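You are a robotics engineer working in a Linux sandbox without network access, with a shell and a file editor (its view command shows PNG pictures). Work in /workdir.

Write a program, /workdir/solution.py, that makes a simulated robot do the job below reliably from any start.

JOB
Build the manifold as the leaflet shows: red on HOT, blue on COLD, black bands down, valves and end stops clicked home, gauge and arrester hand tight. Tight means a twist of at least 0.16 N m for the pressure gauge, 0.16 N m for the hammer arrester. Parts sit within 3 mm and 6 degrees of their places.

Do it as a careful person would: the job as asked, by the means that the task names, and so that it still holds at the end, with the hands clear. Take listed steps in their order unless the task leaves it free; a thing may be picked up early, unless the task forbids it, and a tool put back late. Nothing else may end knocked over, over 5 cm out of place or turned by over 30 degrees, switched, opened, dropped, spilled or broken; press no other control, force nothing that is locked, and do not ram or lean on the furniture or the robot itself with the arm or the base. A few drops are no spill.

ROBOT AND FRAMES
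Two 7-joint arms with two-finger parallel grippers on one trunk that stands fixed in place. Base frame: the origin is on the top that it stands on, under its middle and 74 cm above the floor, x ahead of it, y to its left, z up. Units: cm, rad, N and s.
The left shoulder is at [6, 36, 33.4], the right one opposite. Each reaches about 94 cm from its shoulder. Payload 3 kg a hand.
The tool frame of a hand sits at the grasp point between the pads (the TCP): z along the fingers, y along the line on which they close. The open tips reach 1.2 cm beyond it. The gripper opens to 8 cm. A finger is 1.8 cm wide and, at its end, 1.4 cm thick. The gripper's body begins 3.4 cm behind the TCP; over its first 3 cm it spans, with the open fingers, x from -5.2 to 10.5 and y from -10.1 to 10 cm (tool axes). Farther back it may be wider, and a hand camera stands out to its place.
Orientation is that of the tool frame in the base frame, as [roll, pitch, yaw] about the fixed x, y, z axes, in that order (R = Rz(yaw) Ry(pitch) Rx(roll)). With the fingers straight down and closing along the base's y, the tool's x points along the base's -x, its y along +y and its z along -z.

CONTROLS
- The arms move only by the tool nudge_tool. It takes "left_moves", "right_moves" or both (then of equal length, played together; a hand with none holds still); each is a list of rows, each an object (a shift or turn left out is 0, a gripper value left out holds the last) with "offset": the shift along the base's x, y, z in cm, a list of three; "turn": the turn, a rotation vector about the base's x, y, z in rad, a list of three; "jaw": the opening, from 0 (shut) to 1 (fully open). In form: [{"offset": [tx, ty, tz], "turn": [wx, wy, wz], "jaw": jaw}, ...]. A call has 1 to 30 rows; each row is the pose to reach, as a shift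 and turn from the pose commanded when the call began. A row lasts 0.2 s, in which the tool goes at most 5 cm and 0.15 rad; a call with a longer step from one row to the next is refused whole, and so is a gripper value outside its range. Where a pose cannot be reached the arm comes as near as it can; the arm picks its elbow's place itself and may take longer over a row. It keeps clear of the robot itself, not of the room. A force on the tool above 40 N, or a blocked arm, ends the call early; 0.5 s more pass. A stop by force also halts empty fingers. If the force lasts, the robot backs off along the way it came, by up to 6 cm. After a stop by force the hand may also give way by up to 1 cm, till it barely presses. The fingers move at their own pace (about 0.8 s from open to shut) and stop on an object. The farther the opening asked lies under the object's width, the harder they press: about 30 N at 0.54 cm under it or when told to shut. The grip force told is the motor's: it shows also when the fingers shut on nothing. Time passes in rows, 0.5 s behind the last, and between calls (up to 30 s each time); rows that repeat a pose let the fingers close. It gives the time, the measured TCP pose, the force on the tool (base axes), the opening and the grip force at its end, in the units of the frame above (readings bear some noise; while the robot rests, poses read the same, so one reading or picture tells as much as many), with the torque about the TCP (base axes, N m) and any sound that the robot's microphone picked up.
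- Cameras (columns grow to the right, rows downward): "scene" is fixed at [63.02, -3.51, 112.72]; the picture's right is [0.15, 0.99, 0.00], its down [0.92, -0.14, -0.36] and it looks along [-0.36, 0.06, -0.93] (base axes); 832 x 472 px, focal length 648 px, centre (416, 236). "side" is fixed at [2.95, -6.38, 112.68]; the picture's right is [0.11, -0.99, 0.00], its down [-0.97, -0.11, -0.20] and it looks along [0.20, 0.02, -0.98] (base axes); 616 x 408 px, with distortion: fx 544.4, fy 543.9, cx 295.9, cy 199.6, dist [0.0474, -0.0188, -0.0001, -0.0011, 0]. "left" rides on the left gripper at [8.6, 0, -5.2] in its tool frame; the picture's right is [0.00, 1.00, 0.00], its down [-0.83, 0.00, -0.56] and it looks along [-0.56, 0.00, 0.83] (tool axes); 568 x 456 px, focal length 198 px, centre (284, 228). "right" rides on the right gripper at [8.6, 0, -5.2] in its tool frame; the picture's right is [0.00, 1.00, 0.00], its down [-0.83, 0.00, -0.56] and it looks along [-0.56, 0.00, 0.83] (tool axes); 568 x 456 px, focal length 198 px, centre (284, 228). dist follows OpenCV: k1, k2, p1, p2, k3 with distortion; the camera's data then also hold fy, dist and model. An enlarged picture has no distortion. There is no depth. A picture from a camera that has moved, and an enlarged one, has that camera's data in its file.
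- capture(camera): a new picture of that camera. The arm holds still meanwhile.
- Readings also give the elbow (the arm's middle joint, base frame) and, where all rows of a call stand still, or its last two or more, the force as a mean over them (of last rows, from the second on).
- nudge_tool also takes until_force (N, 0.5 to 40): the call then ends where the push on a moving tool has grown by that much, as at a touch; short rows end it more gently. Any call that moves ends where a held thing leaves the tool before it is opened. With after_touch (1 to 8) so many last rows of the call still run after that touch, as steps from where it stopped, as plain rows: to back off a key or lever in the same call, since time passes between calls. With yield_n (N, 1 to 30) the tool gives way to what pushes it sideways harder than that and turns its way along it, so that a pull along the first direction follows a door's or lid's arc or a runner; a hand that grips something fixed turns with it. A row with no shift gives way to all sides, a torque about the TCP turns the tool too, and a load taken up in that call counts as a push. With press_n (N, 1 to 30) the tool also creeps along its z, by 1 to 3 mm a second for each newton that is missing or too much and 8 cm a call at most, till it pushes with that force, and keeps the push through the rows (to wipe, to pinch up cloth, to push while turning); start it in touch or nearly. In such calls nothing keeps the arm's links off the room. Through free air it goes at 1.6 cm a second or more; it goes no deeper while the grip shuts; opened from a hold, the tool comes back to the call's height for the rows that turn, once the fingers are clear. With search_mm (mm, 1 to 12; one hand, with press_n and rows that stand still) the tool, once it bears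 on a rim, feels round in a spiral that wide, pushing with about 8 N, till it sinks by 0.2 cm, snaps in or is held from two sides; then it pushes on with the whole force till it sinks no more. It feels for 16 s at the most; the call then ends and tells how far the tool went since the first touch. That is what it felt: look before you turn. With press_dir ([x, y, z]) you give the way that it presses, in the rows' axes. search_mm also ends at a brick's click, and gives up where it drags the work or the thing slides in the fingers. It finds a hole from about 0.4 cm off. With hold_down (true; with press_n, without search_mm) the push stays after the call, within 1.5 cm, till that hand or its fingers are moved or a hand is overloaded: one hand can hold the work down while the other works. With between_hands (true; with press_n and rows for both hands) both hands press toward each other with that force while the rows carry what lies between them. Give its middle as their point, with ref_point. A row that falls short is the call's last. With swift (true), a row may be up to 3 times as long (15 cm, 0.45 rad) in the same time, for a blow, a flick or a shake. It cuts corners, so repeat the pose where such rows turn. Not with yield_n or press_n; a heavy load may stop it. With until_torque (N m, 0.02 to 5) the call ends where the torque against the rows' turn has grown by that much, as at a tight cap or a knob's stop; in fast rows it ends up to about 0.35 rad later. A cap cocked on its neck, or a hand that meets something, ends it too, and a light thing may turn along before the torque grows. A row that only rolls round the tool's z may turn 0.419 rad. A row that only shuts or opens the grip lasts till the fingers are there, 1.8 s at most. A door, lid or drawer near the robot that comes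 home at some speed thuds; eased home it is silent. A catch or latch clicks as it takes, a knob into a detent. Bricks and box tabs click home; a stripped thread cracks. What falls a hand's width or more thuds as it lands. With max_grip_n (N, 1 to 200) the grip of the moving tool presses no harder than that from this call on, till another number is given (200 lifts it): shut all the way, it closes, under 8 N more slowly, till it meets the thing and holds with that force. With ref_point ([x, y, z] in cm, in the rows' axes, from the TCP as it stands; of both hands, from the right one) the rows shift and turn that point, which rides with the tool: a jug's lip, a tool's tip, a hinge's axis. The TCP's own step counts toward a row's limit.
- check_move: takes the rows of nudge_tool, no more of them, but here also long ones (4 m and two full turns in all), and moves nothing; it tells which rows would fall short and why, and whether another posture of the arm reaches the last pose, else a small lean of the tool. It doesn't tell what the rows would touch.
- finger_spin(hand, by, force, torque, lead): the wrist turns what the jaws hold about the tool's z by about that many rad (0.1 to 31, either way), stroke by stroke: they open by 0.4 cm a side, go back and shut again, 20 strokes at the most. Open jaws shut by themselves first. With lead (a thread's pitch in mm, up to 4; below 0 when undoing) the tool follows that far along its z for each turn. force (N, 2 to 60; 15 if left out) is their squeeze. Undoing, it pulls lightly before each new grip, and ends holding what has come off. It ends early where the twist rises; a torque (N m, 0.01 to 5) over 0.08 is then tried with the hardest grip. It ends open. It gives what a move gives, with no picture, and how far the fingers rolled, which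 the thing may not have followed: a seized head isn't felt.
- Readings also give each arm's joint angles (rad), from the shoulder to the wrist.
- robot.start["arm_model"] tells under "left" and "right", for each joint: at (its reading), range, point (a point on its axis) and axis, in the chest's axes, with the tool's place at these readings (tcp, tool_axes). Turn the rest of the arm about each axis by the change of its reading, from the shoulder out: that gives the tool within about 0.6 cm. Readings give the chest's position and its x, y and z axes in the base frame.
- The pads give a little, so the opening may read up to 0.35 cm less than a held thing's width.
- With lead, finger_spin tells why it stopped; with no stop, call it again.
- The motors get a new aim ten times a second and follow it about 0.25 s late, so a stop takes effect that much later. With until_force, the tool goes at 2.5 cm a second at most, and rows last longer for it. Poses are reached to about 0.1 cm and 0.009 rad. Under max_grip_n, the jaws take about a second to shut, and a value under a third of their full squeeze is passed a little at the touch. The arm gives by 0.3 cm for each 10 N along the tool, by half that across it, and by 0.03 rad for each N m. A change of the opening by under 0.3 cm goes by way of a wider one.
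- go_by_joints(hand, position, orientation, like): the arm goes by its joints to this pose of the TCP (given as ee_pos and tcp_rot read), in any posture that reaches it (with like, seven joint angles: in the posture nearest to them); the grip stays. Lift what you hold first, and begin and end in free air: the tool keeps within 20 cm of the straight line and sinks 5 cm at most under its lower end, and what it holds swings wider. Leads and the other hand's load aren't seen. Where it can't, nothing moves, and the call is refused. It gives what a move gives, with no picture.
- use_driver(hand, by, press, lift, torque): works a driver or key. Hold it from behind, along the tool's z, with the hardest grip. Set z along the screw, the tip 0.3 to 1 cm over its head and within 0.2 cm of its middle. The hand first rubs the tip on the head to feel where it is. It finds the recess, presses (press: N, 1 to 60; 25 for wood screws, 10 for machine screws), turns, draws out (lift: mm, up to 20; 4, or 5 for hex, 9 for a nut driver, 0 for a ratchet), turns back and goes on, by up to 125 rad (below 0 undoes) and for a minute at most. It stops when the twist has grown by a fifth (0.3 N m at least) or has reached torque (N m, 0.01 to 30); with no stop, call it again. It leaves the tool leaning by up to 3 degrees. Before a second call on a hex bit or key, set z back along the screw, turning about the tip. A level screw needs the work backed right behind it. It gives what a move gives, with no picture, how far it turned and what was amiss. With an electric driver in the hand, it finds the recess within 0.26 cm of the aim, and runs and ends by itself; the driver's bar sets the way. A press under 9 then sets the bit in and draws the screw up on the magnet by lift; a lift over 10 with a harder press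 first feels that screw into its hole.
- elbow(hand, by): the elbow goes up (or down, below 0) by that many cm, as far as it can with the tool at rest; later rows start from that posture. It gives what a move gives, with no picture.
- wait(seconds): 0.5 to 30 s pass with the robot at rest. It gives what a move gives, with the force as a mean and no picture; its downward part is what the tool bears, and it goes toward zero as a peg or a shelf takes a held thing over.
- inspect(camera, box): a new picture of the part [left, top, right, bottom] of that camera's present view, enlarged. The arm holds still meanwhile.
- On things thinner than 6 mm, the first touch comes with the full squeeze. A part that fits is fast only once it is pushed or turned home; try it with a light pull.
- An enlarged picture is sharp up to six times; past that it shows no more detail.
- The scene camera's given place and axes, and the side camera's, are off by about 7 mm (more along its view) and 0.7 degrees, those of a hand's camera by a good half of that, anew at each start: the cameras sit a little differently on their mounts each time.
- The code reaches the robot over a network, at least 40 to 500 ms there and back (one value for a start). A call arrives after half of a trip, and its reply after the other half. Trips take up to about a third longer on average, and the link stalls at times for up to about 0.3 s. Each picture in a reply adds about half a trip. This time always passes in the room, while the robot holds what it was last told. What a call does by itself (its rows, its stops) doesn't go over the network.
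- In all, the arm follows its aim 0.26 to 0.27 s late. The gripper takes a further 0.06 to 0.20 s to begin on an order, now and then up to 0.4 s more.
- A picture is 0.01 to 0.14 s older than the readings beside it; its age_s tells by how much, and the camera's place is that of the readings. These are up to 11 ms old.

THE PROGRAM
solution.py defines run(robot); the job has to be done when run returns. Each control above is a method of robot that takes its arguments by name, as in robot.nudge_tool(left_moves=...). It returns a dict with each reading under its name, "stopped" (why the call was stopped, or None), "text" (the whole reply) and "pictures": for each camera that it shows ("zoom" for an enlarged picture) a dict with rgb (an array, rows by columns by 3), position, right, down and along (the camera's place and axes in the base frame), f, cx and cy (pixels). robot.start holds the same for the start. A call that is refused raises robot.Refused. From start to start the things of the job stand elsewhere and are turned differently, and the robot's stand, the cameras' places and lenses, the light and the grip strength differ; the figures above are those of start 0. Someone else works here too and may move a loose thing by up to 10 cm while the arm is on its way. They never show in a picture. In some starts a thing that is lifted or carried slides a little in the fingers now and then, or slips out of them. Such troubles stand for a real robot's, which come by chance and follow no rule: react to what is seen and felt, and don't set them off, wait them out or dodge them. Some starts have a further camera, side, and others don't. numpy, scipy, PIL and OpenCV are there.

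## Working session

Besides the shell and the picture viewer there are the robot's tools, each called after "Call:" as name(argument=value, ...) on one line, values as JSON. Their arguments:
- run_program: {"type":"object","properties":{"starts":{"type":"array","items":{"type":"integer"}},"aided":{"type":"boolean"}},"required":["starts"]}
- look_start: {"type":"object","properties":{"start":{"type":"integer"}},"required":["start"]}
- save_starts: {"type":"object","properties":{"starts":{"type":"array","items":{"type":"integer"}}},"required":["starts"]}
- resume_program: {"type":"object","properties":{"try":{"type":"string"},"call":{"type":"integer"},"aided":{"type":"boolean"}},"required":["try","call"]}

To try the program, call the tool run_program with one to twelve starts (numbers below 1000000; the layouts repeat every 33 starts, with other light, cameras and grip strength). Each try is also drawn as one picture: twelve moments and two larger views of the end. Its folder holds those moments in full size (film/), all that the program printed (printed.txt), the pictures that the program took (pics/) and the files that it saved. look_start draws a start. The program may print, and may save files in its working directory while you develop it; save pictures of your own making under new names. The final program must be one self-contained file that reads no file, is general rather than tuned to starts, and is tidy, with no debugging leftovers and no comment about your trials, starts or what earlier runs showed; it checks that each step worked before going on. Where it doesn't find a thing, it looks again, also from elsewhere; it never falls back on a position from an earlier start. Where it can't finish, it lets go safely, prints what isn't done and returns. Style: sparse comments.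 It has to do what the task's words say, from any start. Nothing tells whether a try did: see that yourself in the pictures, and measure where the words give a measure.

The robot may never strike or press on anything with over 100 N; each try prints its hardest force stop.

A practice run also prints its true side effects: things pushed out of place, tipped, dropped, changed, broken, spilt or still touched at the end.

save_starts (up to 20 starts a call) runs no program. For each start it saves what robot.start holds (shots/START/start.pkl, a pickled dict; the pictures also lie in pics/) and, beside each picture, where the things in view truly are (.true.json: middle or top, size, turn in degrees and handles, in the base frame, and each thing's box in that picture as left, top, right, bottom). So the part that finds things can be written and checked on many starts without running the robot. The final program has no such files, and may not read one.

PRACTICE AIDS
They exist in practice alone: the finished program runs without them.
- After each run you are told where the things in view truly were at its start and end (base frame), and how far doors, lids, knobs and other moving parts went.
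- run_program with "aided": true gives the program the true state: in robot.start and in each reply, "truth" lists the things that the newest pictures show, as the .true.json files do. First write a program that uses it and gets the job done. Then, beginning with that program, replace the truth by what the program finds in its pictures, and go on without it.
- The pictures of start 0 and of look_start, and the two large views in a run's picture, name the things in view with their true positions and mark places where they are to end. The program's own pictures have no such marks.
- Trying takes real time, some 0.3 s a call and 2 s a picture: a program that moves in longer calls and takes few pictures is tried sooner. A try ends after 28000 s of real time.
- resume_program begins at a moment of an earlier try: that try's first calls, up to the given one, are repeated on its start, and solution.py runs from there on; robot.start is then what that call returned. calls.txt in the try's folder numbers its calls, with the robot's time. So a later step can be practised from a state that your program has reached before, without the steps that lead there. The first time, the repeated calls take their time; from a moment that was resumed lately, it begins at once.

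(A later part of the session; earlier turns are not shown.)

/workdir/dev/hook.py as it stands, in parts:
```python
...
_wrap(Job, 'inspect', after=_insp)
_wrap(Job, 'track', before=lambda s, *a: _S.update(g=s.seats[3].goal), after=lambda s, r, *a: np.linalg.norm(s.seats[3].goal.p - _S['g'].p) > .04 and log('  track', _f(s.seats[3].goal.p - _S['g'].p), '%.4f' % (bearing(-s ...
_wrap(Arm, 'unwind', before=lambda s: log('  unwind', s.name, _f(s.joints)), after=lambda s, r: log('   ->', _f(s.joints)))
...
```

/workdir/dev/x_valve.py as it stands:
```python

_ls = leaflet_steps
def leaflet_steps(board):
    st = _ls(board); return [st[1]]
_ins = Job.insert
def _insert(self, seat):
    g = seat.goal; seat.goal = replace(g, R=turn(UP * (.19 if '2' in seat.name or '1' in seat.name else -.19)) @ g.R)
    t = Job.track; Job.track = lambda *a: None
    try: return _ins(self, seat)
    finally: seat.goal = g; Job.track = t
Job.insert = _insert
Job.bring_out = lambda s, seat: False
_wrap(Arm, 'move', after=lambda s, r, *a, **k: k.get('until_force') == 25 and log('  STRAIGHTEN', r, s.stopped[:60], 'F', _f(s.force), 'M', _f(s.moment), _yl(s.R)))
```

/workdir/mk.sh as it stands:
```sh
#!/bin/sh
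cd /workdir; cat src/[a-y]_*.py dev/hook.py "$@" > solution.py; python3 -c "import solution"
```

```bash
cd /workdir; cat src/g_job.py | head -420
```

```text
# ---------------------------------------------------------------- the job

# The height of each part's foot when it is home, and how deep it has then gone in.
HOME = {GAUGE: (7.1, 1.1), ARRESTER: (7.1, 1.1), VALVE: (7.68, 2.2), RISER: (11.85, 1.83), STOP: (17.85, 1.8)}
PUSH = {VALVE: 32, RISER: 8, STOP: 22}
TWIST, HOVER = 0.24, 2.0
ZONES = [(-22, -18), (-8, -30), (10, -26), (17, -3), (13, 32), (-6, 33)]


@dataclass(eq=False)
class Seat:
    """A place in the manifold, and the part that sits there."""
    name: str
    goal: Part
    below: "Seat" = None
    part: Part = None
    fast: bool = False
    surveys: int = 0

    def takes(self, part):
        return part.shape is self.goal.shape and part.colour == self.goal.colour

    def aim(self):
        """The goal, moved over the mouth of the part below as that really stands."""
        if not (self.below and self.below.part):
            return self.goal
        return self.goal.shifted((self.below.part.top - self.goal.p) * [1, 1, 0])

    def gap(self, part):
        """How far the part's foot is over its home."""
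        return part.p[2] - self.goal.p[2]

    def error(self):
        """How far the part is off its place sideways or turned; 1 is the most that is allowed."""
        if self.goal.shape in THREADED:
            return 0.0
        offset = self.part.top - self.goal.top if self.below else self.part.middle - self.goal.middle
        return max(np.hypot(*offset[:2]) / 0.3, np.linalg.norm(rotvec(self.part.R @ self.goal.R.T)) / np.radians(6))


def leaflet_steps(board):
    """The seats in the leaflet's order. The valves' handles point away from the HOT side."""
    def seat(shape, x, y, colour=None, below=None):
        goal = Part(shape, board.at([x, y, HOME[shape][0]]), turn(UP * (board.yaw + np.pi)), colour)
        number = "" if shape in THREADED else f" {round(2 - y / 7)}"
        return Seat(f"{shape.name}{number} on {'HOT' if x == HOT else 'COLD'}", goal, below)

    outlets = [(x, y, colour) for x, colour in ((HOT, RED), (COLD, BLUE)) for y in STUBS[2::-1, 1]]
    valves = [seat(VALVE, *outlet) for outlet in outlets]
    risers = [seat(RISER, *outlet, valve) for outlet, valve in zip(outlets, valves)]
    stops = [seat(STOP, x, y, None, riser) for (x, y, _), riser in zip(outlets, risers)]
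    return [[seat(GAUGE, COLD, PORT_Y), seat(ARRESTER, HOT, PORT_Y)], valves[:3], valves[3:], risers[:3], risers[3:], stops]


class Job:
    def __init__(self, robot):
        self.robot, self.arms = robot, [Arm(robot, "left"), Arm(robot, "right")]
        self.arm, self.board, self.ground = self.arms[0], None, None
        self.fixed, self.barred = [box([-20, -76, 0], [100, 76, 25])], None
        self.steps, self.loose, self.eyes, self.tried = [], [], [], []
        self.doubt, self.taken = None, None

    @property
    def seats(self):
        return [seat for step in self.steps for seat in step]

    def things(self, without=()):
        return [part for part in self.loose + [seat.part for seat in self.seats if seat.part] if part not in without]

    def bench(self, without=(), extra=()):
        return Bench(TRUNK + self.fixed + all_hulls(self.things(without) + list(extra)))

    def seat_bench(self, seat):
        return self.bench([other.part for other in self.seats if np.linalg.norm((other.goal.p - seat.goal.p)[:2]) < 1])

    def occluders(self, part):
        near = [other for other in self.things([part]) + self.board.fittings() if np.linalg.norm((other.middle - part.middle)[:2]) < 20]
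        return all_hulls([other for other in near if other.shape not in (STUB, RISER) or other.top[2] > part.middle[2] + 1], 0.1)

    # -------- getting about

    def park(self, arm):
        away = np.linalg.norm(arm.p - arm.rest) > 3
        if away:
            self.go(arm.rest, tool(0.0), arm=arm)
        if arm.contortion > (0.4 if away else 1.0):
            arm.unwind()

    def use(self, arm):
        self.arm = arm
        self.park(self.arms[arm is self.arms[0]])
        if arm.contortion > 1.0:
            self.park(arm)

    def way(self, arm, p, R, back=0):
        """Legs to a point that far behind the pose, from where the arm can go on to it and get up and away again; else None."""
        clear = p - STANDOFF * R[:, 2]
        for berth, legs in arm.routes(p + back, R, self.bench()):
            onward = [(p, R), (clear, R), (arm.outside(np.r_[clear[:2], max(clear[2], 27)], R, berth, clear), R)]
            if arm.can_follow(legs + onward * bool(np.any(back))):
                return legs
        return None

    def go(self, p, R, opening=None, arm=None):
        arm = arm or self.arm
        arm.follow(self.way(arm, p, R) or next(arm.routes(p, R, self.bench()))[1], opening)

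    def let_go(self, opening=None):
        arm = self.arm
        arm.held = None
        arm.jaws(opening or arm.width + SPARE)
        arm.move(arm.p - STANDOFF * arm.R[:, 2], pace=2.0)

    # -------- looking

    def look_at(self, target, half, count):
        """Views from several sides, by the hand in use unless the place is on the other one's side or it finds no way."""
        arms, views = sorted(self.arms, key=lambda arm: -arm.side * target[1] - 24 * (arm is self.arm)), []
        for arm in arms * 2:
            self.use(arm)
            for p, R in viewpoints(arm, target, self.bench(), self.eyes, count + 2):
                if legs := self.way(arm, p, R):
                    arm.follow(legs, 8.0)
                    views.append(arm.look(target, half))
                if len(views) == count:
                    self.eyes = self.eyes[-16:]
                    return views
        raise Setback("the place cannot be seen")

    def find_jig(self):
        """Finds the board, calibrates both cameras on it, and returns the views taken."""
        for arm in self.arms:
            self.park(arm)
        for arm, x in product(self.arms, (36, 48)):
            self.use(arm)
            self.go(np.array([x, 0.0, 32]), tool(-0.3 * arm.side), 8.0)
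            views = [arm.look()]
            arm.camera.wood = np.median(chroma(views[0].rgb[60:260, 140:420]).reshape(-1, 2), 0)
            board = find_board(views[0])
            if board:
                self.fixed = [box([-20, -76, 0], [100, 76, 12]), board.at(box([22, -60, 0], [60, 60, 25]))]
                views += self.stub_views(arm, board) + self.stub_views(self.arms[arm is self.arms[0]], board)
                if calibrate(views[1:], board):
                    views[0].settle()
                    self.board, self.steps = board, leaflet_steps(board)
                    return views
        raise Stuck("the board was not found")

    def stub_views(self, arm, board):
        self.use(arm)
        views = []
        for roll, aside, z, lean in ((0.8, 6, 22, 0), (2.1, -6, 21, 0), (-0.3, 0, 16, 0), (-0.8, 0, 20, 0.5), (-2.1, 6, 22, 0)):
            yaw = bearing(board.p - arm.shoulder) + arm.side * (roll - np.pi / 4)
            self.go(board.p + (1.5 + 8 * lean) * heading(yaw) + aside * heading(yaw + np.pi / 2) + UP * z, tool(yaw, lean), 8.0)
            views.append(arm.look())
        return views

    def survey(self, views=()):
        """Looks over the whole table for the leaflet and the loose parts."""
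        board, views = self.board, list(views)
        for zone in sorted((board.at([*zone, 3]) for zone in ZONES), key=lambda zone: -self.arm.side * zone[1]):
            views += self.look_at(zone, 19, 2)
        if not self.ground:
            furniture = find_leaflet(views, board) + [board.at(hull) for hull in TRAY]
            woodwork = [board.at(hull) for hull in (MAT, *WOODWORK)]
            self.fixed = furniture + woodwork + all_hulls(board.fittings())
            self.ground, self.barred = Bench(woodwork), Bench(furniture + TRUNK)
        self.search(views, board.p, 60)

    def search(self, views, centre, radius):
        """Finds anew the loose parts within that far of the centre."""
        self.loose = [part for part in self.loose if np.linalg.norm((part.middle - centre)[:2]) > radius]
        search = Search(views, self.board.hulls() + all_hulls(self.things(), 0.2), self.ground)
        table = self.board.at(TABLE + np.sign(TABLE) * [8, 3, 0])
        seeds = search.seeds(np.maximum(centre - radius - 3, table.min(0)), np.minimum(centre + radius + 3, table.max(0)))
        seeds = [seed for seed in seeds if np.linalg.norm((seed - centre)[:2]) < radius + 3 and self.barred.height(self.barred.bare, seed) < 3.5
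                 and all(np.linalg.norm((seed - arm.shoulder)[:2]) > 8.5 for arm in self.arms)]
        for part in search.parts(seeds, {seat.goal.shape for seat in self.seats if not seat.part}):
            if part.gaps(self.ground)[0] < 1.0 and all(np.linalg.norm(part.middle - other.middle) > 1.5 for other in self.things()):
                self.loose.append(grounded(part))

    def missing(self):
        empty = [seat for seat in self.seats if not seat.part]
        return [seat for seat in empty if sum(seat.takes(part) for part in self.loose) < sum(seat.takes(other.goal) for other in empty)]

    def look_again(self, seat):
        """Backs away from the place where something went wrong and finds out how things stand there."""
        place, self.doubt = self.doubt, None
        self.let_go(min(self.arm.width + 2.5, 8))
        if np.linalg.norm((place - seat.goal.p)[:2]) < 4:
            self.inspect([seat])
        if not seat.part:
            place = np.r_[place[:2], 2]
            self.search(self.look_at(place, 15, 3), place, 14)
            if self.missing():
                self.survey()

    def confirm(self, part, views):
        """The part's pose from close by."""
        others = self.occluders(part)
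        give = (0.5, 0.5, 0.03, 0.015, 0.015, 0.015) if part.standing else (0.5, 0.5, 0.2, 0.1, 0.1, 0.2)
        fit = refine(part, views, others, self.ground, give, reach=0.5)
        if fit.match < 0.45 or np.linalg.norm(fit.middle - part.middle) > 0.6:
            raise Setback(f"the {part.shape.name} is not where it was", part.middle)
        if part.shape in (RISER, STOP) and part in self.loose and np.diff(likeness([fit, fit.reversed()], views, others)[1]) > 0.35:
            self.loose[self.loose.index(part)] = fit.reversed()
            raise Setback(f"the {part.shape.name} is the other way round")
        return true_handle(fit, views, others, self.ground)

    def check_hold(self):
        """Measures how the part sits in the fingers, since it may have slid down."""
        arm, part = self.arm, self.arm.load
        view, others = arm.look(part.middle - UP * 0.5, part.shape.length / 2 + 1.7), self.occluders(part)
        axes = frame(arm.R @ (arm.R[2] * [1, 0, 1]), np.cross(arm.R[:, 1], UP))
        fits = [refine(part.shifted(-slide * axes[:, 2]), [view], others, self.ground, (0.08, 0.03, 0.3, 0.005, 0.05, 0.005), axes)
                for slide in (0, 0.6, 1.2, 1.8)]
        agreement, contrast = likeness(fits, [view], others)
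        scores = [fit.match - np.abs((fit.middle - part.middle) @ axes) @ [2, 0, 0.1] for fit in fits] + agreement + 0.3 * contrast
        fit = fits[np.argmax(scores)]
        if fit.match > 0.4:
            arm.held = true_handle(fit, [view], others, self.ground).within(arm.p, arm.R)
        return fit.match > 0.4

    def track(self, views, pairs=()):
        """Follows the board, which slides easily, by its bare stubs and by pairs of expected and seen points."""
        arm, pairs = self.arm, list(pairs)
        stubs = [seat.goal.at(STUB_TOP - seat.goal.p[2]) for seat in self.seats if seat.goal.shape is VALVE and not seat.part]
        hulls = all_hulls(self.things() + ([arm.load] if arm.held else []), 0.5)
        for view in views:
            hidden = view.cover([hull for hull in hulls if hull[:, 2].max() > STUB_TOP]).view(np.uint8)
            found = [(stub, stub_centre(view, stub, 1.2)) for stub in stubs if not sample(hidden, view.project(stub))]
            pairs += [(stub, view.onto(uv, STUB_TOP)) for stub, uv in found if uv is not None]
        if not pairs:
            return
        expected, seen = np.array(pairs).transpose(1, 0, 2) - self.board.p

        def misfit(x):
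            return np.r_[np.ravel((expected @ turn(UP * x[2]).T - seen)[:, :2] + x[:2]), 0.2 * x[:2], 4 * x[2]]

        fit = least_squares(misfit, np.r_[np.median(seen - expected, 0)[:2], 0], loss="soft_l1", f_scale=0.04)
        if views and (np.hypot(*fit.fun[:-3].reshape(-1, 2).T) < 0.15).sum() < 2 and np.abs(seen - expected).max() > 0.3:
            return
        R = turn(UP * fit.x[2])
        p = self.board.p + np.r_[fit.x[:2], 0] - R @ self.board.p
        for seat in self.seats:
            seat.goal, seat.part = seat.goal.carried(p, R), seat.part and seat.part.carried(p, R)

    def inspect(self, seats):
        """Measures what sits in these seats."""
        middle = np.mean([seat.goal.middle for seat in seats], 0)
        views = self.look_at(middle, 4 + max(np.linalg.norm(seat.goal.p - middle) for seat in seats), 3)
        self.track(views)
        fits = {}
        for seat in seats:
            aim, others = seat.aim(), self.occluders(seat.part or seat.aim())
            fit = replace(aim, match=0.0)
            for shift in (*np.outer([0, 0.7, 1.4], UP), *0.7 * heading(YAWS[::12]), *1.4 * heading(YAWS[::8])):
                if fit.match < 0.7:
                    other = refine(aim.shifted(shift), views, others, self.ground, (0.2, 0.2, 0.5, 0.05, 0.05, 0.01))
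                    fit = max(fit, other, key=lambda fit: fit.match - (0.3 if seat.fast else 0.08) * np.linalg.norm(fit.p - aim.p))
            fits[seat] = true_handle(dress(fit, views), views, others, self.ground) if fit.match > 0.4 else None
        valves = [(seat.goal.at(1.5), fit.at(1.5)) for seat, fit in fits.items() if fit and seat.fast and fit.shape is VALVE]
        if len(valves) > 2:
            self.track([], valves)
        for seat, fit in fits.items():
            home = fit is not None and seat.gap(fit) < 0.35
            if seat.fast and not home and len(seats) > 1:
                self.inspect([seat])
            else:
                seat.part, seat.fast = fit, seat.fast and home

    # -------- handling

    def seatings(self, seat):
        bench = self.seat_bench(seat)
        return {arm: seat_costs(arm, seat.goal, bench) for arm in self.arms}

    def options(self, parts, seatings, benches):
        """Grasps of these parts by either arm, the cheapest first; awkward ones only once the plain ones are used up."""
        def ranked(part, arm, plain):
            for grasp in grasps(arm, part, benches[part], seatings[arm], plain):
                failed = [other for other in self.tried if other.arm is arm and np.linalg.norm(other.part.middle - part.middle) < 1.0]
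                if not any(np.linalg.norm(other.p - grasp.p) < 0.8 and np.linalg.norm(other.R - grasp.R) < 0.3 for other in failed):
                    yield replace(grasp, cost=grasp.cost + len(failed) + 0.3 * (arm is not self.arm))

        def both(plain):
            return [ranked(part, arm, plain) for part in parts for arm in self.arms]

        for grasp in merge(*both(True), key=lambda grasp: grasp.cost):
            if grasp.cost > 7:
                break
            yield grasp
        yield from merge(*both(True), *both(False), key=lambda grasp: grasp.cost)

    def choose(self, parts, seat):
        for grasp in islice(self.options(parts, self.seatings(seat), {part: self.bench([part]) for part in parts}), 40):
            self.use(grasp.arm)
            if abs(self.arm.width - grasp.opening) > 0.4:
                self.arm.jaws(grasp.opening)
            if self.way(self.arm, grasp.p, grasp.R, -STANDOFF * grasp.R[:, 2]):
                return grasp
            self.tried.append(grasp)
        return None

    def take_hold(self, grasp):
        """Looks, goes in along the fingers, looks once more and grips."""
        arm, part, grip = grasp.arm, grasp.part, GRIPS[grasp.part.shape]
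        hold, half = part.within(grasp.p, grasp.R), part.shape.length / 2 + 1.5
        self.tried.append(grasp)
        self.go(grasp.p - STANDOFF * grasp.R[:, 2], grasp.R, grasp.opening)
        views = [arm.look(part.middle, half)]
        p, R = self.confirm(part, views).tool_for(hold)
        arm.move(p - 0.8 * STANDOFF * R[:, 2], R, rest=1)
        if arm.move(p - 0.7 * R[:, 2], R, pace=0.5, rest=2, until_force=4) and arm.move(p, R, pace=0.2, rest=2, until_force=4):
            arm.home_in(p, R, 0.1)
        if np.linalg.norm(arm.p - p) > 0.7:
            raise Setback(f"the hand did not get to the {part.shape.name}", part.middle)
        views.append(arm.look(part.middle, half))
        hold = self.confirm(part, views).within(arm.p, arm.R)
        arm.jaws(grip.width)
        arm.jaws(0)
        if not -0.5 < arm.width - grip.width < 0.7:
            raise Setback(f"the fingers missed the {part.shape.name}", part.middle)
        arm.held = replace(hold, p=hold.p * [1, 0, 1], R=swing(hold.R[:, 2], unit(hold.R[:, 2] * [1, 0, 1])) @ hold.R)
        self.tried.remove(grasp)

    def pick(self, grasp):
        self.take_hold(grasp)
        self.loose.remove(grasp.part)
        self.taken = grasp.part
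        self.arm.move(self.arm.outside(self.arm.p + UP * 3, self.arm.R, 15), pace=1.0, rest=1)

    def set_down(self, seat):
        """Puts the held part where it can be taken better, or else back where it was."""
        arm, seatings = self.arm, self.seatings(seat)
        later = self.bench(extra=[other.goal for other in self.seats[:self.seats.index(seat)]])
        places = []
        for p, R, part in islice(resting_places(arm, self.bench(), self.board), 200):
            cost = min((grasp.cost for hand in self.arms for grasp in islice(grasps(hand, part, later, seatings[hand]), 1)), default=40)
            places.append((cost + 0.02 * len(places), p, R, part))
            if len(places) >= 6 and min(place[0] for place in places) < 4 + 0.07 * len(places):
                break
        places = [place[1:] for place in sorted(places, key=lambda place: place[0])[:10]]
        p, R, part = next((place for place in places if self.way(arm, *place[:2], UP * HOVER)), (*self.taken.tool_for(arm.held), self.taken))
        aim = arm.held.carried(p, R)
        self.go(p + UP * HOVER, R)
        self.check_hold()
        arm.lower(*aim.tool_for(arm.held), 0.6, 0.8)
        arm.unload()
        self.loose.append(part)
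        self.let_go()

    def insert(self, seat):
        """Carries the held part to its seat and gets it caught there; tells whether that worked, or None if it is not held for that."""
        arm, shape, aim = self.arm, seat.goal.shape, seat.aim()
        grip, depth = GRIPS[shape], HOME[shape][1]
        spins = turn(np.outer([0.0] if shape is VALVE else YAWS, UP))
        R = spins @ aim.R @ arm.held.R.T
        cost = with_leeway(sweep_costs(arm, self.seat_bench(seat), aim.p - R @ arm.held.p, R, [grip.width + SPARE]), shape)

        def pose(spin, rise=0.0):
            return replace(seat.aim(), R=spin @ seat.goal.R).shifted(UP * rise).tool_for(arm.held)

        def fit_to_insert():
            return abs(upright_lean(arm.held.R[:, 2])) < 1.12 and pad_contact(grip, arm.held.p, arm.held.R[:, 2]) > FIRM

        choices = [spins[k] for k in np.argsort(cost)[:24:3] if np.isfinite(cost[k]) and fit_to_insert()]
        spin = next((spin for spin in choices if self.way(arm, *pose(spin), UP * (depth + HOVER))), None)
        if spin is None:
            return None
        self.go(*pose(spin, depth + HOVER))
        for rim in (depth - 0.25, depth - 0.7):
            if not seat.below:
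                self.track([arm.look()])
            if not (self.check_hold() and fit_to_insert()):
                break
            arm.heard = ""
            if not arm.lower(*pose(spin, rim), depth + 0.4 - rim, 0.45):
                arm.press(3)
                if seat.gap(arm.load) > rim:
                    arm.press(9, rest=10, search_mm=3.5)
            if seat.gap(arm.load) < depth - 0.25 and self.catch(seat):
                return True
            arm.move(arm.p + UP * (depth + 0.4 - seat.gap(arm.load)), pace=0.3)
            arm.move(*pose(spin, depth + HOVER), pace=1.0, rest=2)
        return False

    def catch(self, seat):
        return self.start_thread() if seat.goal.shape in THREADED else self.press_home(seat)

    def press_home(self, seat):
        """Pushes in short steps, giving way to the side so that nothing jams or ends up crooked."""
        arm, shape = self.arm, seat.goal.shape
        for _ in range(30):
            push = arm.force - arm.zero
            if seat.fast or "snap" in arm.heard or push[2] > PUSH[shape] or seat.gap(arm.load) < -1.0:
                break
            arm.move(arm.p + np.clip(0.015 * push, -0.1, 0.1) * [1, 1, 0] - UP * 0.2, rest=2)
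        bottomed = push[2] > PUSH[shape] and -0.9 < seat.gap(arm.load) < 0.5
        arm.unload()
        return seat.fast or "snap" in arm.heard or bottomed and (shape is not VALVE or arm.is_caught(0.68))

    def start_thread(self):
        """Turns the part under a light push till its thread takes."""
        arm, roll = self.arm, turn(-0.35 * UP)
        for _ in range(3):
            arm.press(3)
            arm.press(3, arm.load.p + roll @ (arm.p - arm.load.p), roll @ arm.R, rest=2)
            if arm.is_caught():
                return True
        return False

    def screw_home(self, seat):
        """Spins a started part tight; one that is held askew is only let go, to be taken anew."""
        arm, hold = self.arm, self.arm.held
        seat.part, opening = arm.load, arm.width + SPARE
        arm.unload()
        if np.abs(hold.R[0, 2]) < 0.04 and abs(hold.at(GRIPS[hold.shape].height)[0]) < 0.15:
            arm.held, centre, middle = None, arm.p, arm.R
            for _ in range(9):
```

```bash
cd /workdir; sed -n 420,600p src/g_job.py; cat src/e_arm.py
```

```text
            for _ in range(9):
                arm.read(self.robot.finger_spin(hand=arm.name, by=2 * np.pi, lead=1.4, torque=0.08))
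                if "no room" in arm.stopped:
                    arm.move(R=middle)
                elif "nothing" in arm.stopped:
                    break
                elif arm.stopped and self.tighten():
                    self.track([], [(seat.goal.p, arm.p)] * bool(np.linalg.norm((arm.p - seat.goal.p)[:2]) > 0.4))
                    seat.part, seat.fast = seat.goal, True
                    break
                arm.move(arm.p + np.clip(centre - arm.p, -0.2, 0.2) * [1, 1, 0])
        self.let_go(opening)

    def tighten(self):
        """Twists on in small steps; tells whether the part then holds against a steady twist."""
        arm, twists = self.arm, [0.0, 0.0]
        arm.move(R=turn(UP * max(-1.8 - arm.posture(arm.p, arm.R)[1], 0)) @ arm.R)
        arm.jaws(0)
        while len(twists) < 30 and min(twists[-2:]) < TWIST:
            arm.move(R=turn(-UP * np.interp(twists[-1], [0.17, TWIST], [0.025, 0.006])) @ arm.R, rest=2)
            twists.append(abs(arm.moment[2]))
        arm.jaws(arm.width + SPARE)
        return min(twists[-2:]) >= TWIST

    def grip_in_seat(self, seat):
        """Takes hold of a part that is in its seat but not yet right, sets it straight and gets it caught, or else lifts it out."""
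        arm, part, aim = self.arm, seat.part, seat.goal if seat.fast else seat.aim()
        grip, bench = GRIPS[part.shape], self.seat_bench(seat)
        if part.shape is not VALVE:
            part.R = frame(part.R[:, 2], aim.R[:, 0])
        R = tool(*every(YAWS, 0.0 if part.shape in THREADED else LEANS[5:12]))
        now = R if part.shape in THREADED else part.R @ aim.R.T @ R
        p = np.tile(part.at(grip.height + 0.2 * (part.shape is VALVE)), (len(R), 1))
        cost = sum(sweep_costs(arm, bench, p, axes, [grip.width + SPARE]) for axes in (R, now)) + 3 * np.abs(R[:, 2, 0])
        for k in np.argsort(cost)[:60:3]:
            if np.isfinite(cost[k]) and self.way(arm, p[k], now[k], -STANDOFF * now[k, :, 2]):
                break
        else:
            self.use(self.arms[arm is self.arms[0]])
            raise Setback(f"the {arm.name} hand cannot get at the {seat.name}")
        self.take_hold(Grasp(cost[k], arm, part, p[k], now[k], grip.width + SPARE))
        arm.zero, arm.heard = np.zeros(3), ""
        arm.move(*aim.shifted(UP * seat.gap(part)).tool_for(arm.held), pace=0.1, rest=2, until_force=25)
        if part.shape in THREADED and arm.is_caught() or self.catch(seat):
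            return True
        seat.part, seat.fast = None, False
        arm.move(arm.p + UP * (HOME[part.shape][1] + 1), pace=0.3)
        return False

    # -------- the leaflet

    def persist(self, action, seat):
        """Repeats the action as long as it asks for another go or meets with a setback, which is cleared up first."""
        for _ in range(14):
            try:
                if self.arm.held:
                    self.set_down(seat)
                if self.doubt is not None:
                    self.look_again(seat)
                if not action(seat):
                    return
            except Setback as setback:
                print(f"{seat.name}: {setback}")
                self.doubt = setback.place
        raise Stuck(f"too much went wrong with the {seat.name}")

    def fit(self, seat):
        if seat.below and not seat.below.fast:
            self.persist(self.fit, seat.below)
            self.inspect([seat.below])
        elif seat.part:
            self.make_fast(seat, self.grip_in_seat(seat))
        elif grasp := self.choose([part for part in self.loose if seat.takes(part)], seat):
            self.pick(grasp)
            self.make_fast(seat, self.insert(seat))
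        elif seat.surveys < 3:
            seat.surveys += 1
            self.tried.clear()
            self.inspect([seat])
            self.survey()
        else:
            raise Stuck(f"no {seat.goal.shape.name} is in sight and in reach")
        return not seat.fast

    def make_fast(self, seat, caught):
        """Finishes with a part that is caught in its seat; any other is put down for a new try."""
        if not caught:
            self.set_down(seat)
            if caught is not None:
                self.inspect([seat.below] if seat.below else [other for other in self.seats if other.part or other is seat])
        elif seat.goal.shape in THREADED:
            self.screw_home(seat)
            if not seat.fast:
                self.inspect([seat])
        else:
            seat.part, seat.fast = seat.aim(), True
            self.let_go()

    def bring_out(self, seat):
        """Moves into the open, while there is still room, an end stop that the finished columns would shut in."""
        columns = [other.goal for step in self.steps[:-1] for other in step]
        seatings, stops = self.seatings(seat), [part for part in self.loose if seat.takes(part)]
        for part in stops:
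            later = self.bench([other for other in self.loose if other is part or other not in stops], columns)
            cost = min((grasp.cost for grasp in islice(self.options([part], seatings, {part: later}), 1)), default=99)
            grasp = self.choose([part], seat) if cost > 12 else None
            if grasp and grasp.cost < cost - 3:
                self.pick(grasp)
                return True
        return False

    def build(self):
        self.survey(self.find_jig())
        if self.missing():
            self.survey()
        with suppress(Stuck):
            self.persist(self.bring_out, self.steps[-1][0])
        for step in self.steps:
            todo = step
            for limit in (0.8, 0.9, 1.0, np.inf, np.inf):
                for seat in todo:
                    self.persist(self.fit, seat)
                self.persist(lambda _: self.inspect(step), step[0])
                todo = [seat for seat in step if not seat.fast or seat.error() > limit]
                if not todo:
                    break
            else:
                raise Stuck(f"the {todo[0].name} does not stay in its place")

    def finish(self):
        """Puts down whatever is still held and takes the hands away."""
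        for _ in range(3):
            try:
                if self.arm.held:
                    self.set_down(self.steps[-1][0])
                elif self.doubt is not None:
                    self.let_go()
                for arm in self.arms:
                    self.park(arm)
                return
            except Setback as setback:
                print(setback)
                self.doubt = None
                if self.arm.held:
                    self.arm.move(self.arm.p * [1, 1, 0], pace=0.5, until_force=3)
                self.let_go()


def grounded(part):
    """The part, put on the table, the mat or the woodwork if it stands that close to one."""
    lowest = min(part.p[2], part.top[2])
    gap = min((level - lowest for level in (0, MAT_TOP, 2.8)), key=abs)
    return part.shifted(UP * gap) if part.standing and abs(gap) < 0.45 else part


def run(robot):
    job = Job(robot)
    for stage in (job.build, job.finish):
        try:
            stage()
        except (Setback, Stuck, robot.Refused) as trouble:
            print(f"Stopped: {trouble}")
    undone = [seat.name for seat in job.seats if not seat.fast or seat.error() > 1] if job.steps else ["the whole manifold"]
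    print(f"Not done: {', '.join(undone)}" if undone else "The manifold is built.")
# ---------------------------------------------------------------- the arms


FOOT = [3.3, 4.3, 6, 9, 13, 25], [8.7, 9.7, 10.3, 9.7, 8.3, 8.0]
TRUNK = [radius * heading(np.arange(16) * np.pi / 8) + [-1.5, 0, height] for radius, height in ((3, 120), (7, 12))]
STANDOFF, BERTHS = 8.0, (17, 22, 27)
WRIST = np.array([[r * np.cos(a), y, r * np.sin(a)] for y, r in zip(range(-12, 13, 3), [4, 5] + [5.6] * 5 + [5, 4]) for a in np.arange(12) * np.pi / 6])


class Setback(Exception):
    """Something went wrong that a new look at that place and a new try may mend."""

    def __init__(self, what, place=None):
        super().__init__(what)
        self.place = place


class Stuck(Exception):
    """The job cannot be finished."""


class Arm:
    def __init__(self, robot, name):
        self.robot, self.name, self.camera = robot, name, Camera()
        self.shoulder = np.add(robot.start["chest position"], robot.start["arm_model"][name]["point"][1])
        self.side, self.neighbour = np.sign(self.shoulder[1]), self.shoulder * [1, -1, 1]
        self.rest = self.shoulder + [39, 14 * self.side, 11]
        self.held, self.heard, self.zero = None, "", np.zeros(3)
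        self.read(robot.start)

    def read(self, reply):
        self.p = np.array(reply[f"{self.name}_ee_pos"], float)
        self.R = Rot.from_euler("xyz", reply[f"{self.name}_tcp_rot"]).as_matrix()
        self.force = np.array(reply.get(f"{self.name}_mean force", reply[f"{self.name}_contact_force"]), float)
        self.moment = np.array(reply[f"{self.name}_moment"], float)
        self.width, self.stopped = reply[f"{self.name}_width"], str(reply.get("stopped") or "")
        self.joints = np.array(reply[f"{self.name}_joint angles"])
        self.heard += str(reply.get("heard", ""))

    def rows(self, poses):
        rows, last = [], np.zeros(3)
        for p, R in poses:
            short = rotvec(R @ self.R.T)
            last = min(short, short - 2 * np.pi * unit(short), key=lambda way: np.linalg.norm(way - last))
            rows.append({"offset": (p - self.p).tolist(), "turn": last.tolist()})
        return rows

    def move(self, p=None, R=None, pace=4.0, rest=0, opening=None, **options):
        """One straight leg, reckoned from the measured pose; tells whether it ran to its end."""
        p, R = self.p if p is None else p, self.R if R is None else R
        shift, roll = p - self.p, rotvec(R @ self.R.T)
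        count = int(max(np.linalg.norm(shift) / pace, np.linalg.norm(roll) / 0.14)) + 1
        if count + rest > 30:
            return (self.move(self.p + shift / 2, turn(roll / 2) @ self.R, pace, 0, opening, **options)
                    and self.move(p, R, pace, rest, opening, **options))
        shares = np.minimum(np.arange(1, count + rest + 1) / count, 1)
        rows = self.rows((self.p + share * shift, turn(share * roll) @ self.R) for share in shares)
        if opening is not None:
            rows = [dict(row, jaw=float(np.clip(opening / 8, 0, 1))) for row in rows]
        self.read(self.robot.nudge_tool(**{f"{self.name}_moves": rows}, **options))
        if self.held and (self.width < GRIPS[self.held.shape].width - 0.6 or "left the tool" in self.stopped):
            lost, self.held = self.load, None
            raise Setback(f"the {lost.shape.name} slipped out of the fingers", lost.middle)
        return not self.stopped

    def home_in(self, p, R, tolerance=0.04):
        for _ in range(6):
            there = np.linalg.norm(self.p - p) < tolerance and np.linalg.norm(rotvec(R @ self.R.T)) < tolerance / 5
            if there or np.linalg.norm(self.force) > 6:
                break
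            self.move(p, R, pace=1.0, rest=2)

    def lower(self, p, R, above, below):
        """Goes down with care, squares up that far above the pose and goes on to below it; tells whether it met nothing."""
        self.zero = self.force
        if self.move(p + UP * above, R, pace=0.5, until_force=3):
            self.home_in(p + UP * above, R)
            self.zero = self.force
            self.move(p - UP * below, R, pace=0.15, rest=2, until_force=3)
        return not self.stopped

    def press(self, force, p=None, R=None, rest=4, **options):
        self.move(p, R, rest=rest, press_n=force, press_dir=[0, 0, -1], **options)

    def unload(self):
        for _ in range(8):
            push = self.force - self.zero
            if np.linalg.norm(push) < 1.2:
                break
            self.move(self.p + np.clip(push * [0.015, 0.015, 0.025], -0.4, 0.4), rest=2)

    def is_caught(self, travel=0.34):
        """Whether the held part withstands a light pull within that much travel."""
        self.unload()
        rise = 0.0
        while rise < travel - 0.01 and (self.zero - self.force)[2] < 5:
            self.move(self.p + UP * 0.17, rest=2)
            rise += 0.17
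        pull = (self.zero - self.force)[2]
        self.move(self.p - UP * rise, rest=2)
        return pull >= 5

    def jaws(self, opening):
        self.move(opening=opening, rest=2)

    @property
    def load(self):
        """The held part, in the base frame."""
        return self.held.carried(self.p, self.R)

    @property
    def contortion(self):
        return max(abs(self.joints[2]), abs(self.joints[4]) / 2)

    def unwind(self):
        """Back to the elbow-up posture, with the tool where it is."""
        like = [-self.side * bearing(self.p - self.shoulder), 0, 0, 2.1, 0, 1.1, 0]
        try:
            self.read(self.robot.go_by_joints(hand=self.name, position=self.p.tolist(), orientation=Rot.from_matrix(self.R).as_euler("xyz").tolist(), like=like))
        except self.robot.Refused as refusal:
            print(f"The {self.name} arm keeps its posture: {refusal}")

    def can_follow(self, poses):
        return f"{self.name} hand would fall short" not in self.robot.check_move(**{f"{self.name}_moves": self.rows(poses)})

    def look(self, point=None, half=None):
        """A picture from the hand; with a point, enlarged to that far around it."""
        eye, axes = self.camera.place(self.p, self.R)
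        if point is None:
            picture = self.robot.capture(camera=self.name)["pictures"][self.name]
        else:
            whole = self.robot.start["pictures"][self.name]
            size, local = np.array(whole["rgb"].shape[1::-1]), (point - eye) @ axes
            span = size / size[1] * np.clip(1.15 * half * whole["f"] / local[2], size[1] / 12, size[1] / 2 - 1)
            centre = np.clip(size / 2 + whole["f"] * local[:2] / local[2], span, size - span)
            corners = np.r_[centre - span, centre + span].astype(int).tolist()
            picture = self.robot.inspect(camera=self.name, box=corners)["pictures"]["zoom"]
        return View(self.camera, self.p, self.R, self.width, picture)

    def wrist(self, p, R):
        """Where the wrist joint lies, and the way from it to the hand's axis."""
        along = R[..., 2]
        out = unit((p - 20.7 * along - self.shoulder) * [1, 1, 0])
        out = unit(out - (out * along).sum(-1, keepdims=True) * along)
        return p - 20.7 * along - 8.8 * out, out

    def posture(self, p, R):
        """The wrist's distance from the shoulder, the hand's roll from the middle of its range, and the arm's bearing."""
        centre, out = self.wrist(p, R)
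        roll = np.arctan2(-(out * R[..., 1]).sum(-1), -(out * R[..., 0]).sum(-1))
        return np.linalg.norm(centre - self.shoulder, axis=-1), wrap(roll + self.side * np.pi / 4), bearing(centre - self.shoulder)

    def wrist_room(self, bench, p, R):
        centre, out = self.wrist(p, R)
        return bench.room(WRIST, centre, frame(R[:, :, 2], out), wide=True)

    def margin(self, points, p, R):
        """For each tool pose, how far points that ride with the tool stay from the zones kept free round the arms' feet."""
        offset = p - np.where(p[:, 1:2] * self.side > 0, self.shoulder, self.neighbour) * [1, 1, 0]
        margins, near = np.full(len(p), 9.0), np.linalg.norm(offset[:, :2], axis=1) < 28
        x, y, z = np.moveaxis(ride(points, offset[near], R[near]), -1, 0)
        margins[near] = (np.hypot(x, y) - np.interp(z, *FOOT)).min(1)
        return margins

    def strain(self, p, R):
        """Zero in an easy posture, infinite out of reach."""
        distance, roll, towards = self.posture(p, R)
        centre, out = self.wrist(p, R)
        dip = (np.arccos(np.minimum((distance ** 2 + 475) / (78.6 * distance), 1)) + 0.21
               - np.arcsin((centre[..., 2] - self.shoulder[2]) / distance))
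        bend = np.cos(dip) * (heading(towards) * out).sum(-1) - np.sin(dip) * out[..., 2]
        nearest = np.minimum(distance, np.linalg.norm(centre - STANDOFF * R[..., 2] - self.shoulder, axis=-1) + 0.5)
        apart = np.minimum(*(np.linalg.norm((p - back * R[..., 2] - self.neighbour)[..., :2], axis=-1) for back in (20.7, 20.7 + STANDOFF)))
        limits = [(np.abs(roll), 2.1, 2.7), (-nearest, -25.5, -22), (distance, 62, 71), (-self.side * p[..., 1], 0, 24), (-bend, 0.1, 0.5),
                  (-apart, -29, -21.5)]
        return 0.1 * np.abs(roll) + sum(np.where(value < most, 2 * ramp(value, easy, most), np.inf) for value, easy, most in limits)

    def outside(self, p, R, radius, start=None):
        """The point, pushed away from the arm's own foot till it is that far off and the elbow does not shut on the way there."""
        steps = p + np.outer(np.arange(0, 30, 0.5), unit((p - self.shoulder) * [1, 1, 0]))
        shares = np.linspace(0.25, 1, 4)[:, None]
        passed = steps[None] if start is None else start + shares[..., None] * (steps - start)
        easy = (self.posture(passed, R)[0] > 21.5 + 0.8 * shares).all(0)
        return steps[np.argmax(easy & (np.linalg.norm((steps - self.shoulder)[:, :2], axis=1) >= radius))]

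    def routes(self, p, R, bench):
        """Legs up, across as low as is safe, and down, ever farther round the arm's own foot; the wrist rolls the way that it can."""
        ends = (self.p, self.R), (p, R)
        (_, roll0, bearing0), (_, roll1, bearing1) = (self.posture(*end) for end in ends)
        yaw, expected = bearing(self.R[:, 1]) - np.pi / 2, roll1 - roll0 + wrap(bearing1 - bearing0)
        half_turn = (expected + wrap(bearing(R[:, 1]) - bearing(self.R[:, 1]) - expected)) / 2
        halfway = tool(yaw + half_turn, np.arcsin((self.R[2, 0] + R[2, 0]) / 2))
        points = np.concatenate([hand_points(self.width), *self.held.hulls()]) if self.held else hand_points(0.0, 4.0, 8.0)
        for berth in BERTHS:
            for height in np.arange(8.0, 44.0, 2.0):
                up, over = ((self.outside(np.r_[q[:2], max(q[2], height)], Q, berth, q), Q) for q, Q in ends)
                nearest = min(np.linalg.norm((q - self.shoulder)[:2]) for q, _ in (up, over))
                middle = self.outside((up[0] + over[0]) / 2, halfway, min(nearest + 8, 30))
                legs = [up, (middle, halfway), over]
                passed = along(legs)
                if min(bench.room(points, *passed, wide=True).min(), self.wrist_room(bench, *passed).min()) > 1.5 and self.margin(points, *passed).min() > 0.3:
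                    break
            if abs(half_turn) < 0.7 and np.linalg.norm(middle - (up[0] + over[0]) / 2) < 1:
                del legs[1]
            if berth == BERTHS[0] or min(bench.room(points, *along(leg)).min() for leg in ((ends[0], up), (over, ends[1]))) > 0:
                yield berth, legs + [(p, R)]
            if nearest > BERTHS[-1]:
                return

    def follow(self, legs, opening=None):
        for p, R in legs:
            last = p is legs[-1][0]
            if last or np.linalg.norm(p - self.p) > 0.6 or np.linalg.norm(rotvec(R @ self.R.T)) > 0.03:
                if not self.move(p, R, rest=2 * last, opening=opening if last else None):
                    raise Setback(f"the {self.name} arm was stopped on its way: {self.stopped}", self.p)
        if np.linalg.norm(p - self.p) > 1.0 or np.linalg.norm(rotvec(R @ self.R.T)) > 0.08:
            raise Setback(f"the {self.name} arm fell short")


def along(poses):
    """Places and axes on the straight legs between the poses."""
    passed = [(a + t * (b - a), turn(t * rotvec(B @ A.T)) @ A) for (a, A), (b, B) in zip(poses, poses[1:]) for t in np.linspace(0, 1, 20)]
    return [np.array(column) for column in zip(*passed)]


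@cache
def hand_skin():
    """Points over the gripper with its fingers shut, and the side on which each moves as they open."""
    rows = []
    for k, corners in enumerate(hand_boxes(0.0)):
        low, high = corners.min(0), corners.max(0)
        step = 0.7 if k < 4 else 1.5 if k < 7 else 2.5
        grid = np.array(every(*(np.linspace(a, b, int((b - a) / step) + 2) for a, b in zip(low, high)))).T
        grid = grid[(np.isclose(grid, low) | np.isclose(grid, high)).any(1)]
        rows.append(np.c_[grid, np.full(len(grid), np.sign(high[1] + low[1]) * (k < 4))])
    return np.concatenate(rows)


def hand_points(*widths):
    skin = hand_skin()
    return np.concatenate([skin[skin[:, 3] == 0, :3]] + [(skin[:, :3] + np.outer(skin[:, 3], [0, w / 2, 0]))[skin[:, 3] != 0] for w in widths])


def ride(points, p, R):
    return np.float32(points) @ np.float32(R).transpose(0, 2, 1) + np.float32(p)[:, None]


class Bench:
    """How high things stand over each place of the table."""
    LOW, CELL, SIZE = np.array([-20, -76]), 0.25, (480, 608)

    def __init__(self, hulls):
        self.bare = np.zeros(self.SIZE, np.float32)
        for hull in sorted(hulls, key=lambda hull: hull[:, 2].max()):
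            corners = np.rint(((hull[:, :2] - self.LOW) / self.CELL - 0.5) * 8)[:, ::-1]
            cv2.fillConvexPoly(self.bare, cv2.convexHull(corners.astype(np.int32)), float(hull[:, 2].max()), shift=3)
        self.tight, self.wide = self.grown(0.3), self.grown(1.3)

    def grown(self, margin):
        return cv2.dilate(self.bare, np.uint8(ring(0, margin + 0.06, self.CELL) > 0))

    def height(self, image, points):
        cells = ((points[..., :2] - np.float32(self.LOW)) / self.CELL).astype(int)
        return image[cells[..., 0].clip(0, image.shape[0] - 1), cells[..., 1].clip(0, image.shape[1] - 1)]

    def room(self, points, p, R, wide=False):
        """For each tool pose, the least gap under points that ride with the tool."""
        world = ride(points, p, R)
        return (world[..., 2] - self.height(self.wide if wide else self.tight, world)).min(1)
```

```bash
cd /workdir; sed -i 's/s.seats\[3\].goal/s.seats[2].goal/g' dev/hook.py; ./mk.sh dev/x_valve.py; grep -c "seats\[2\]" solution.py
```

```text
1
```

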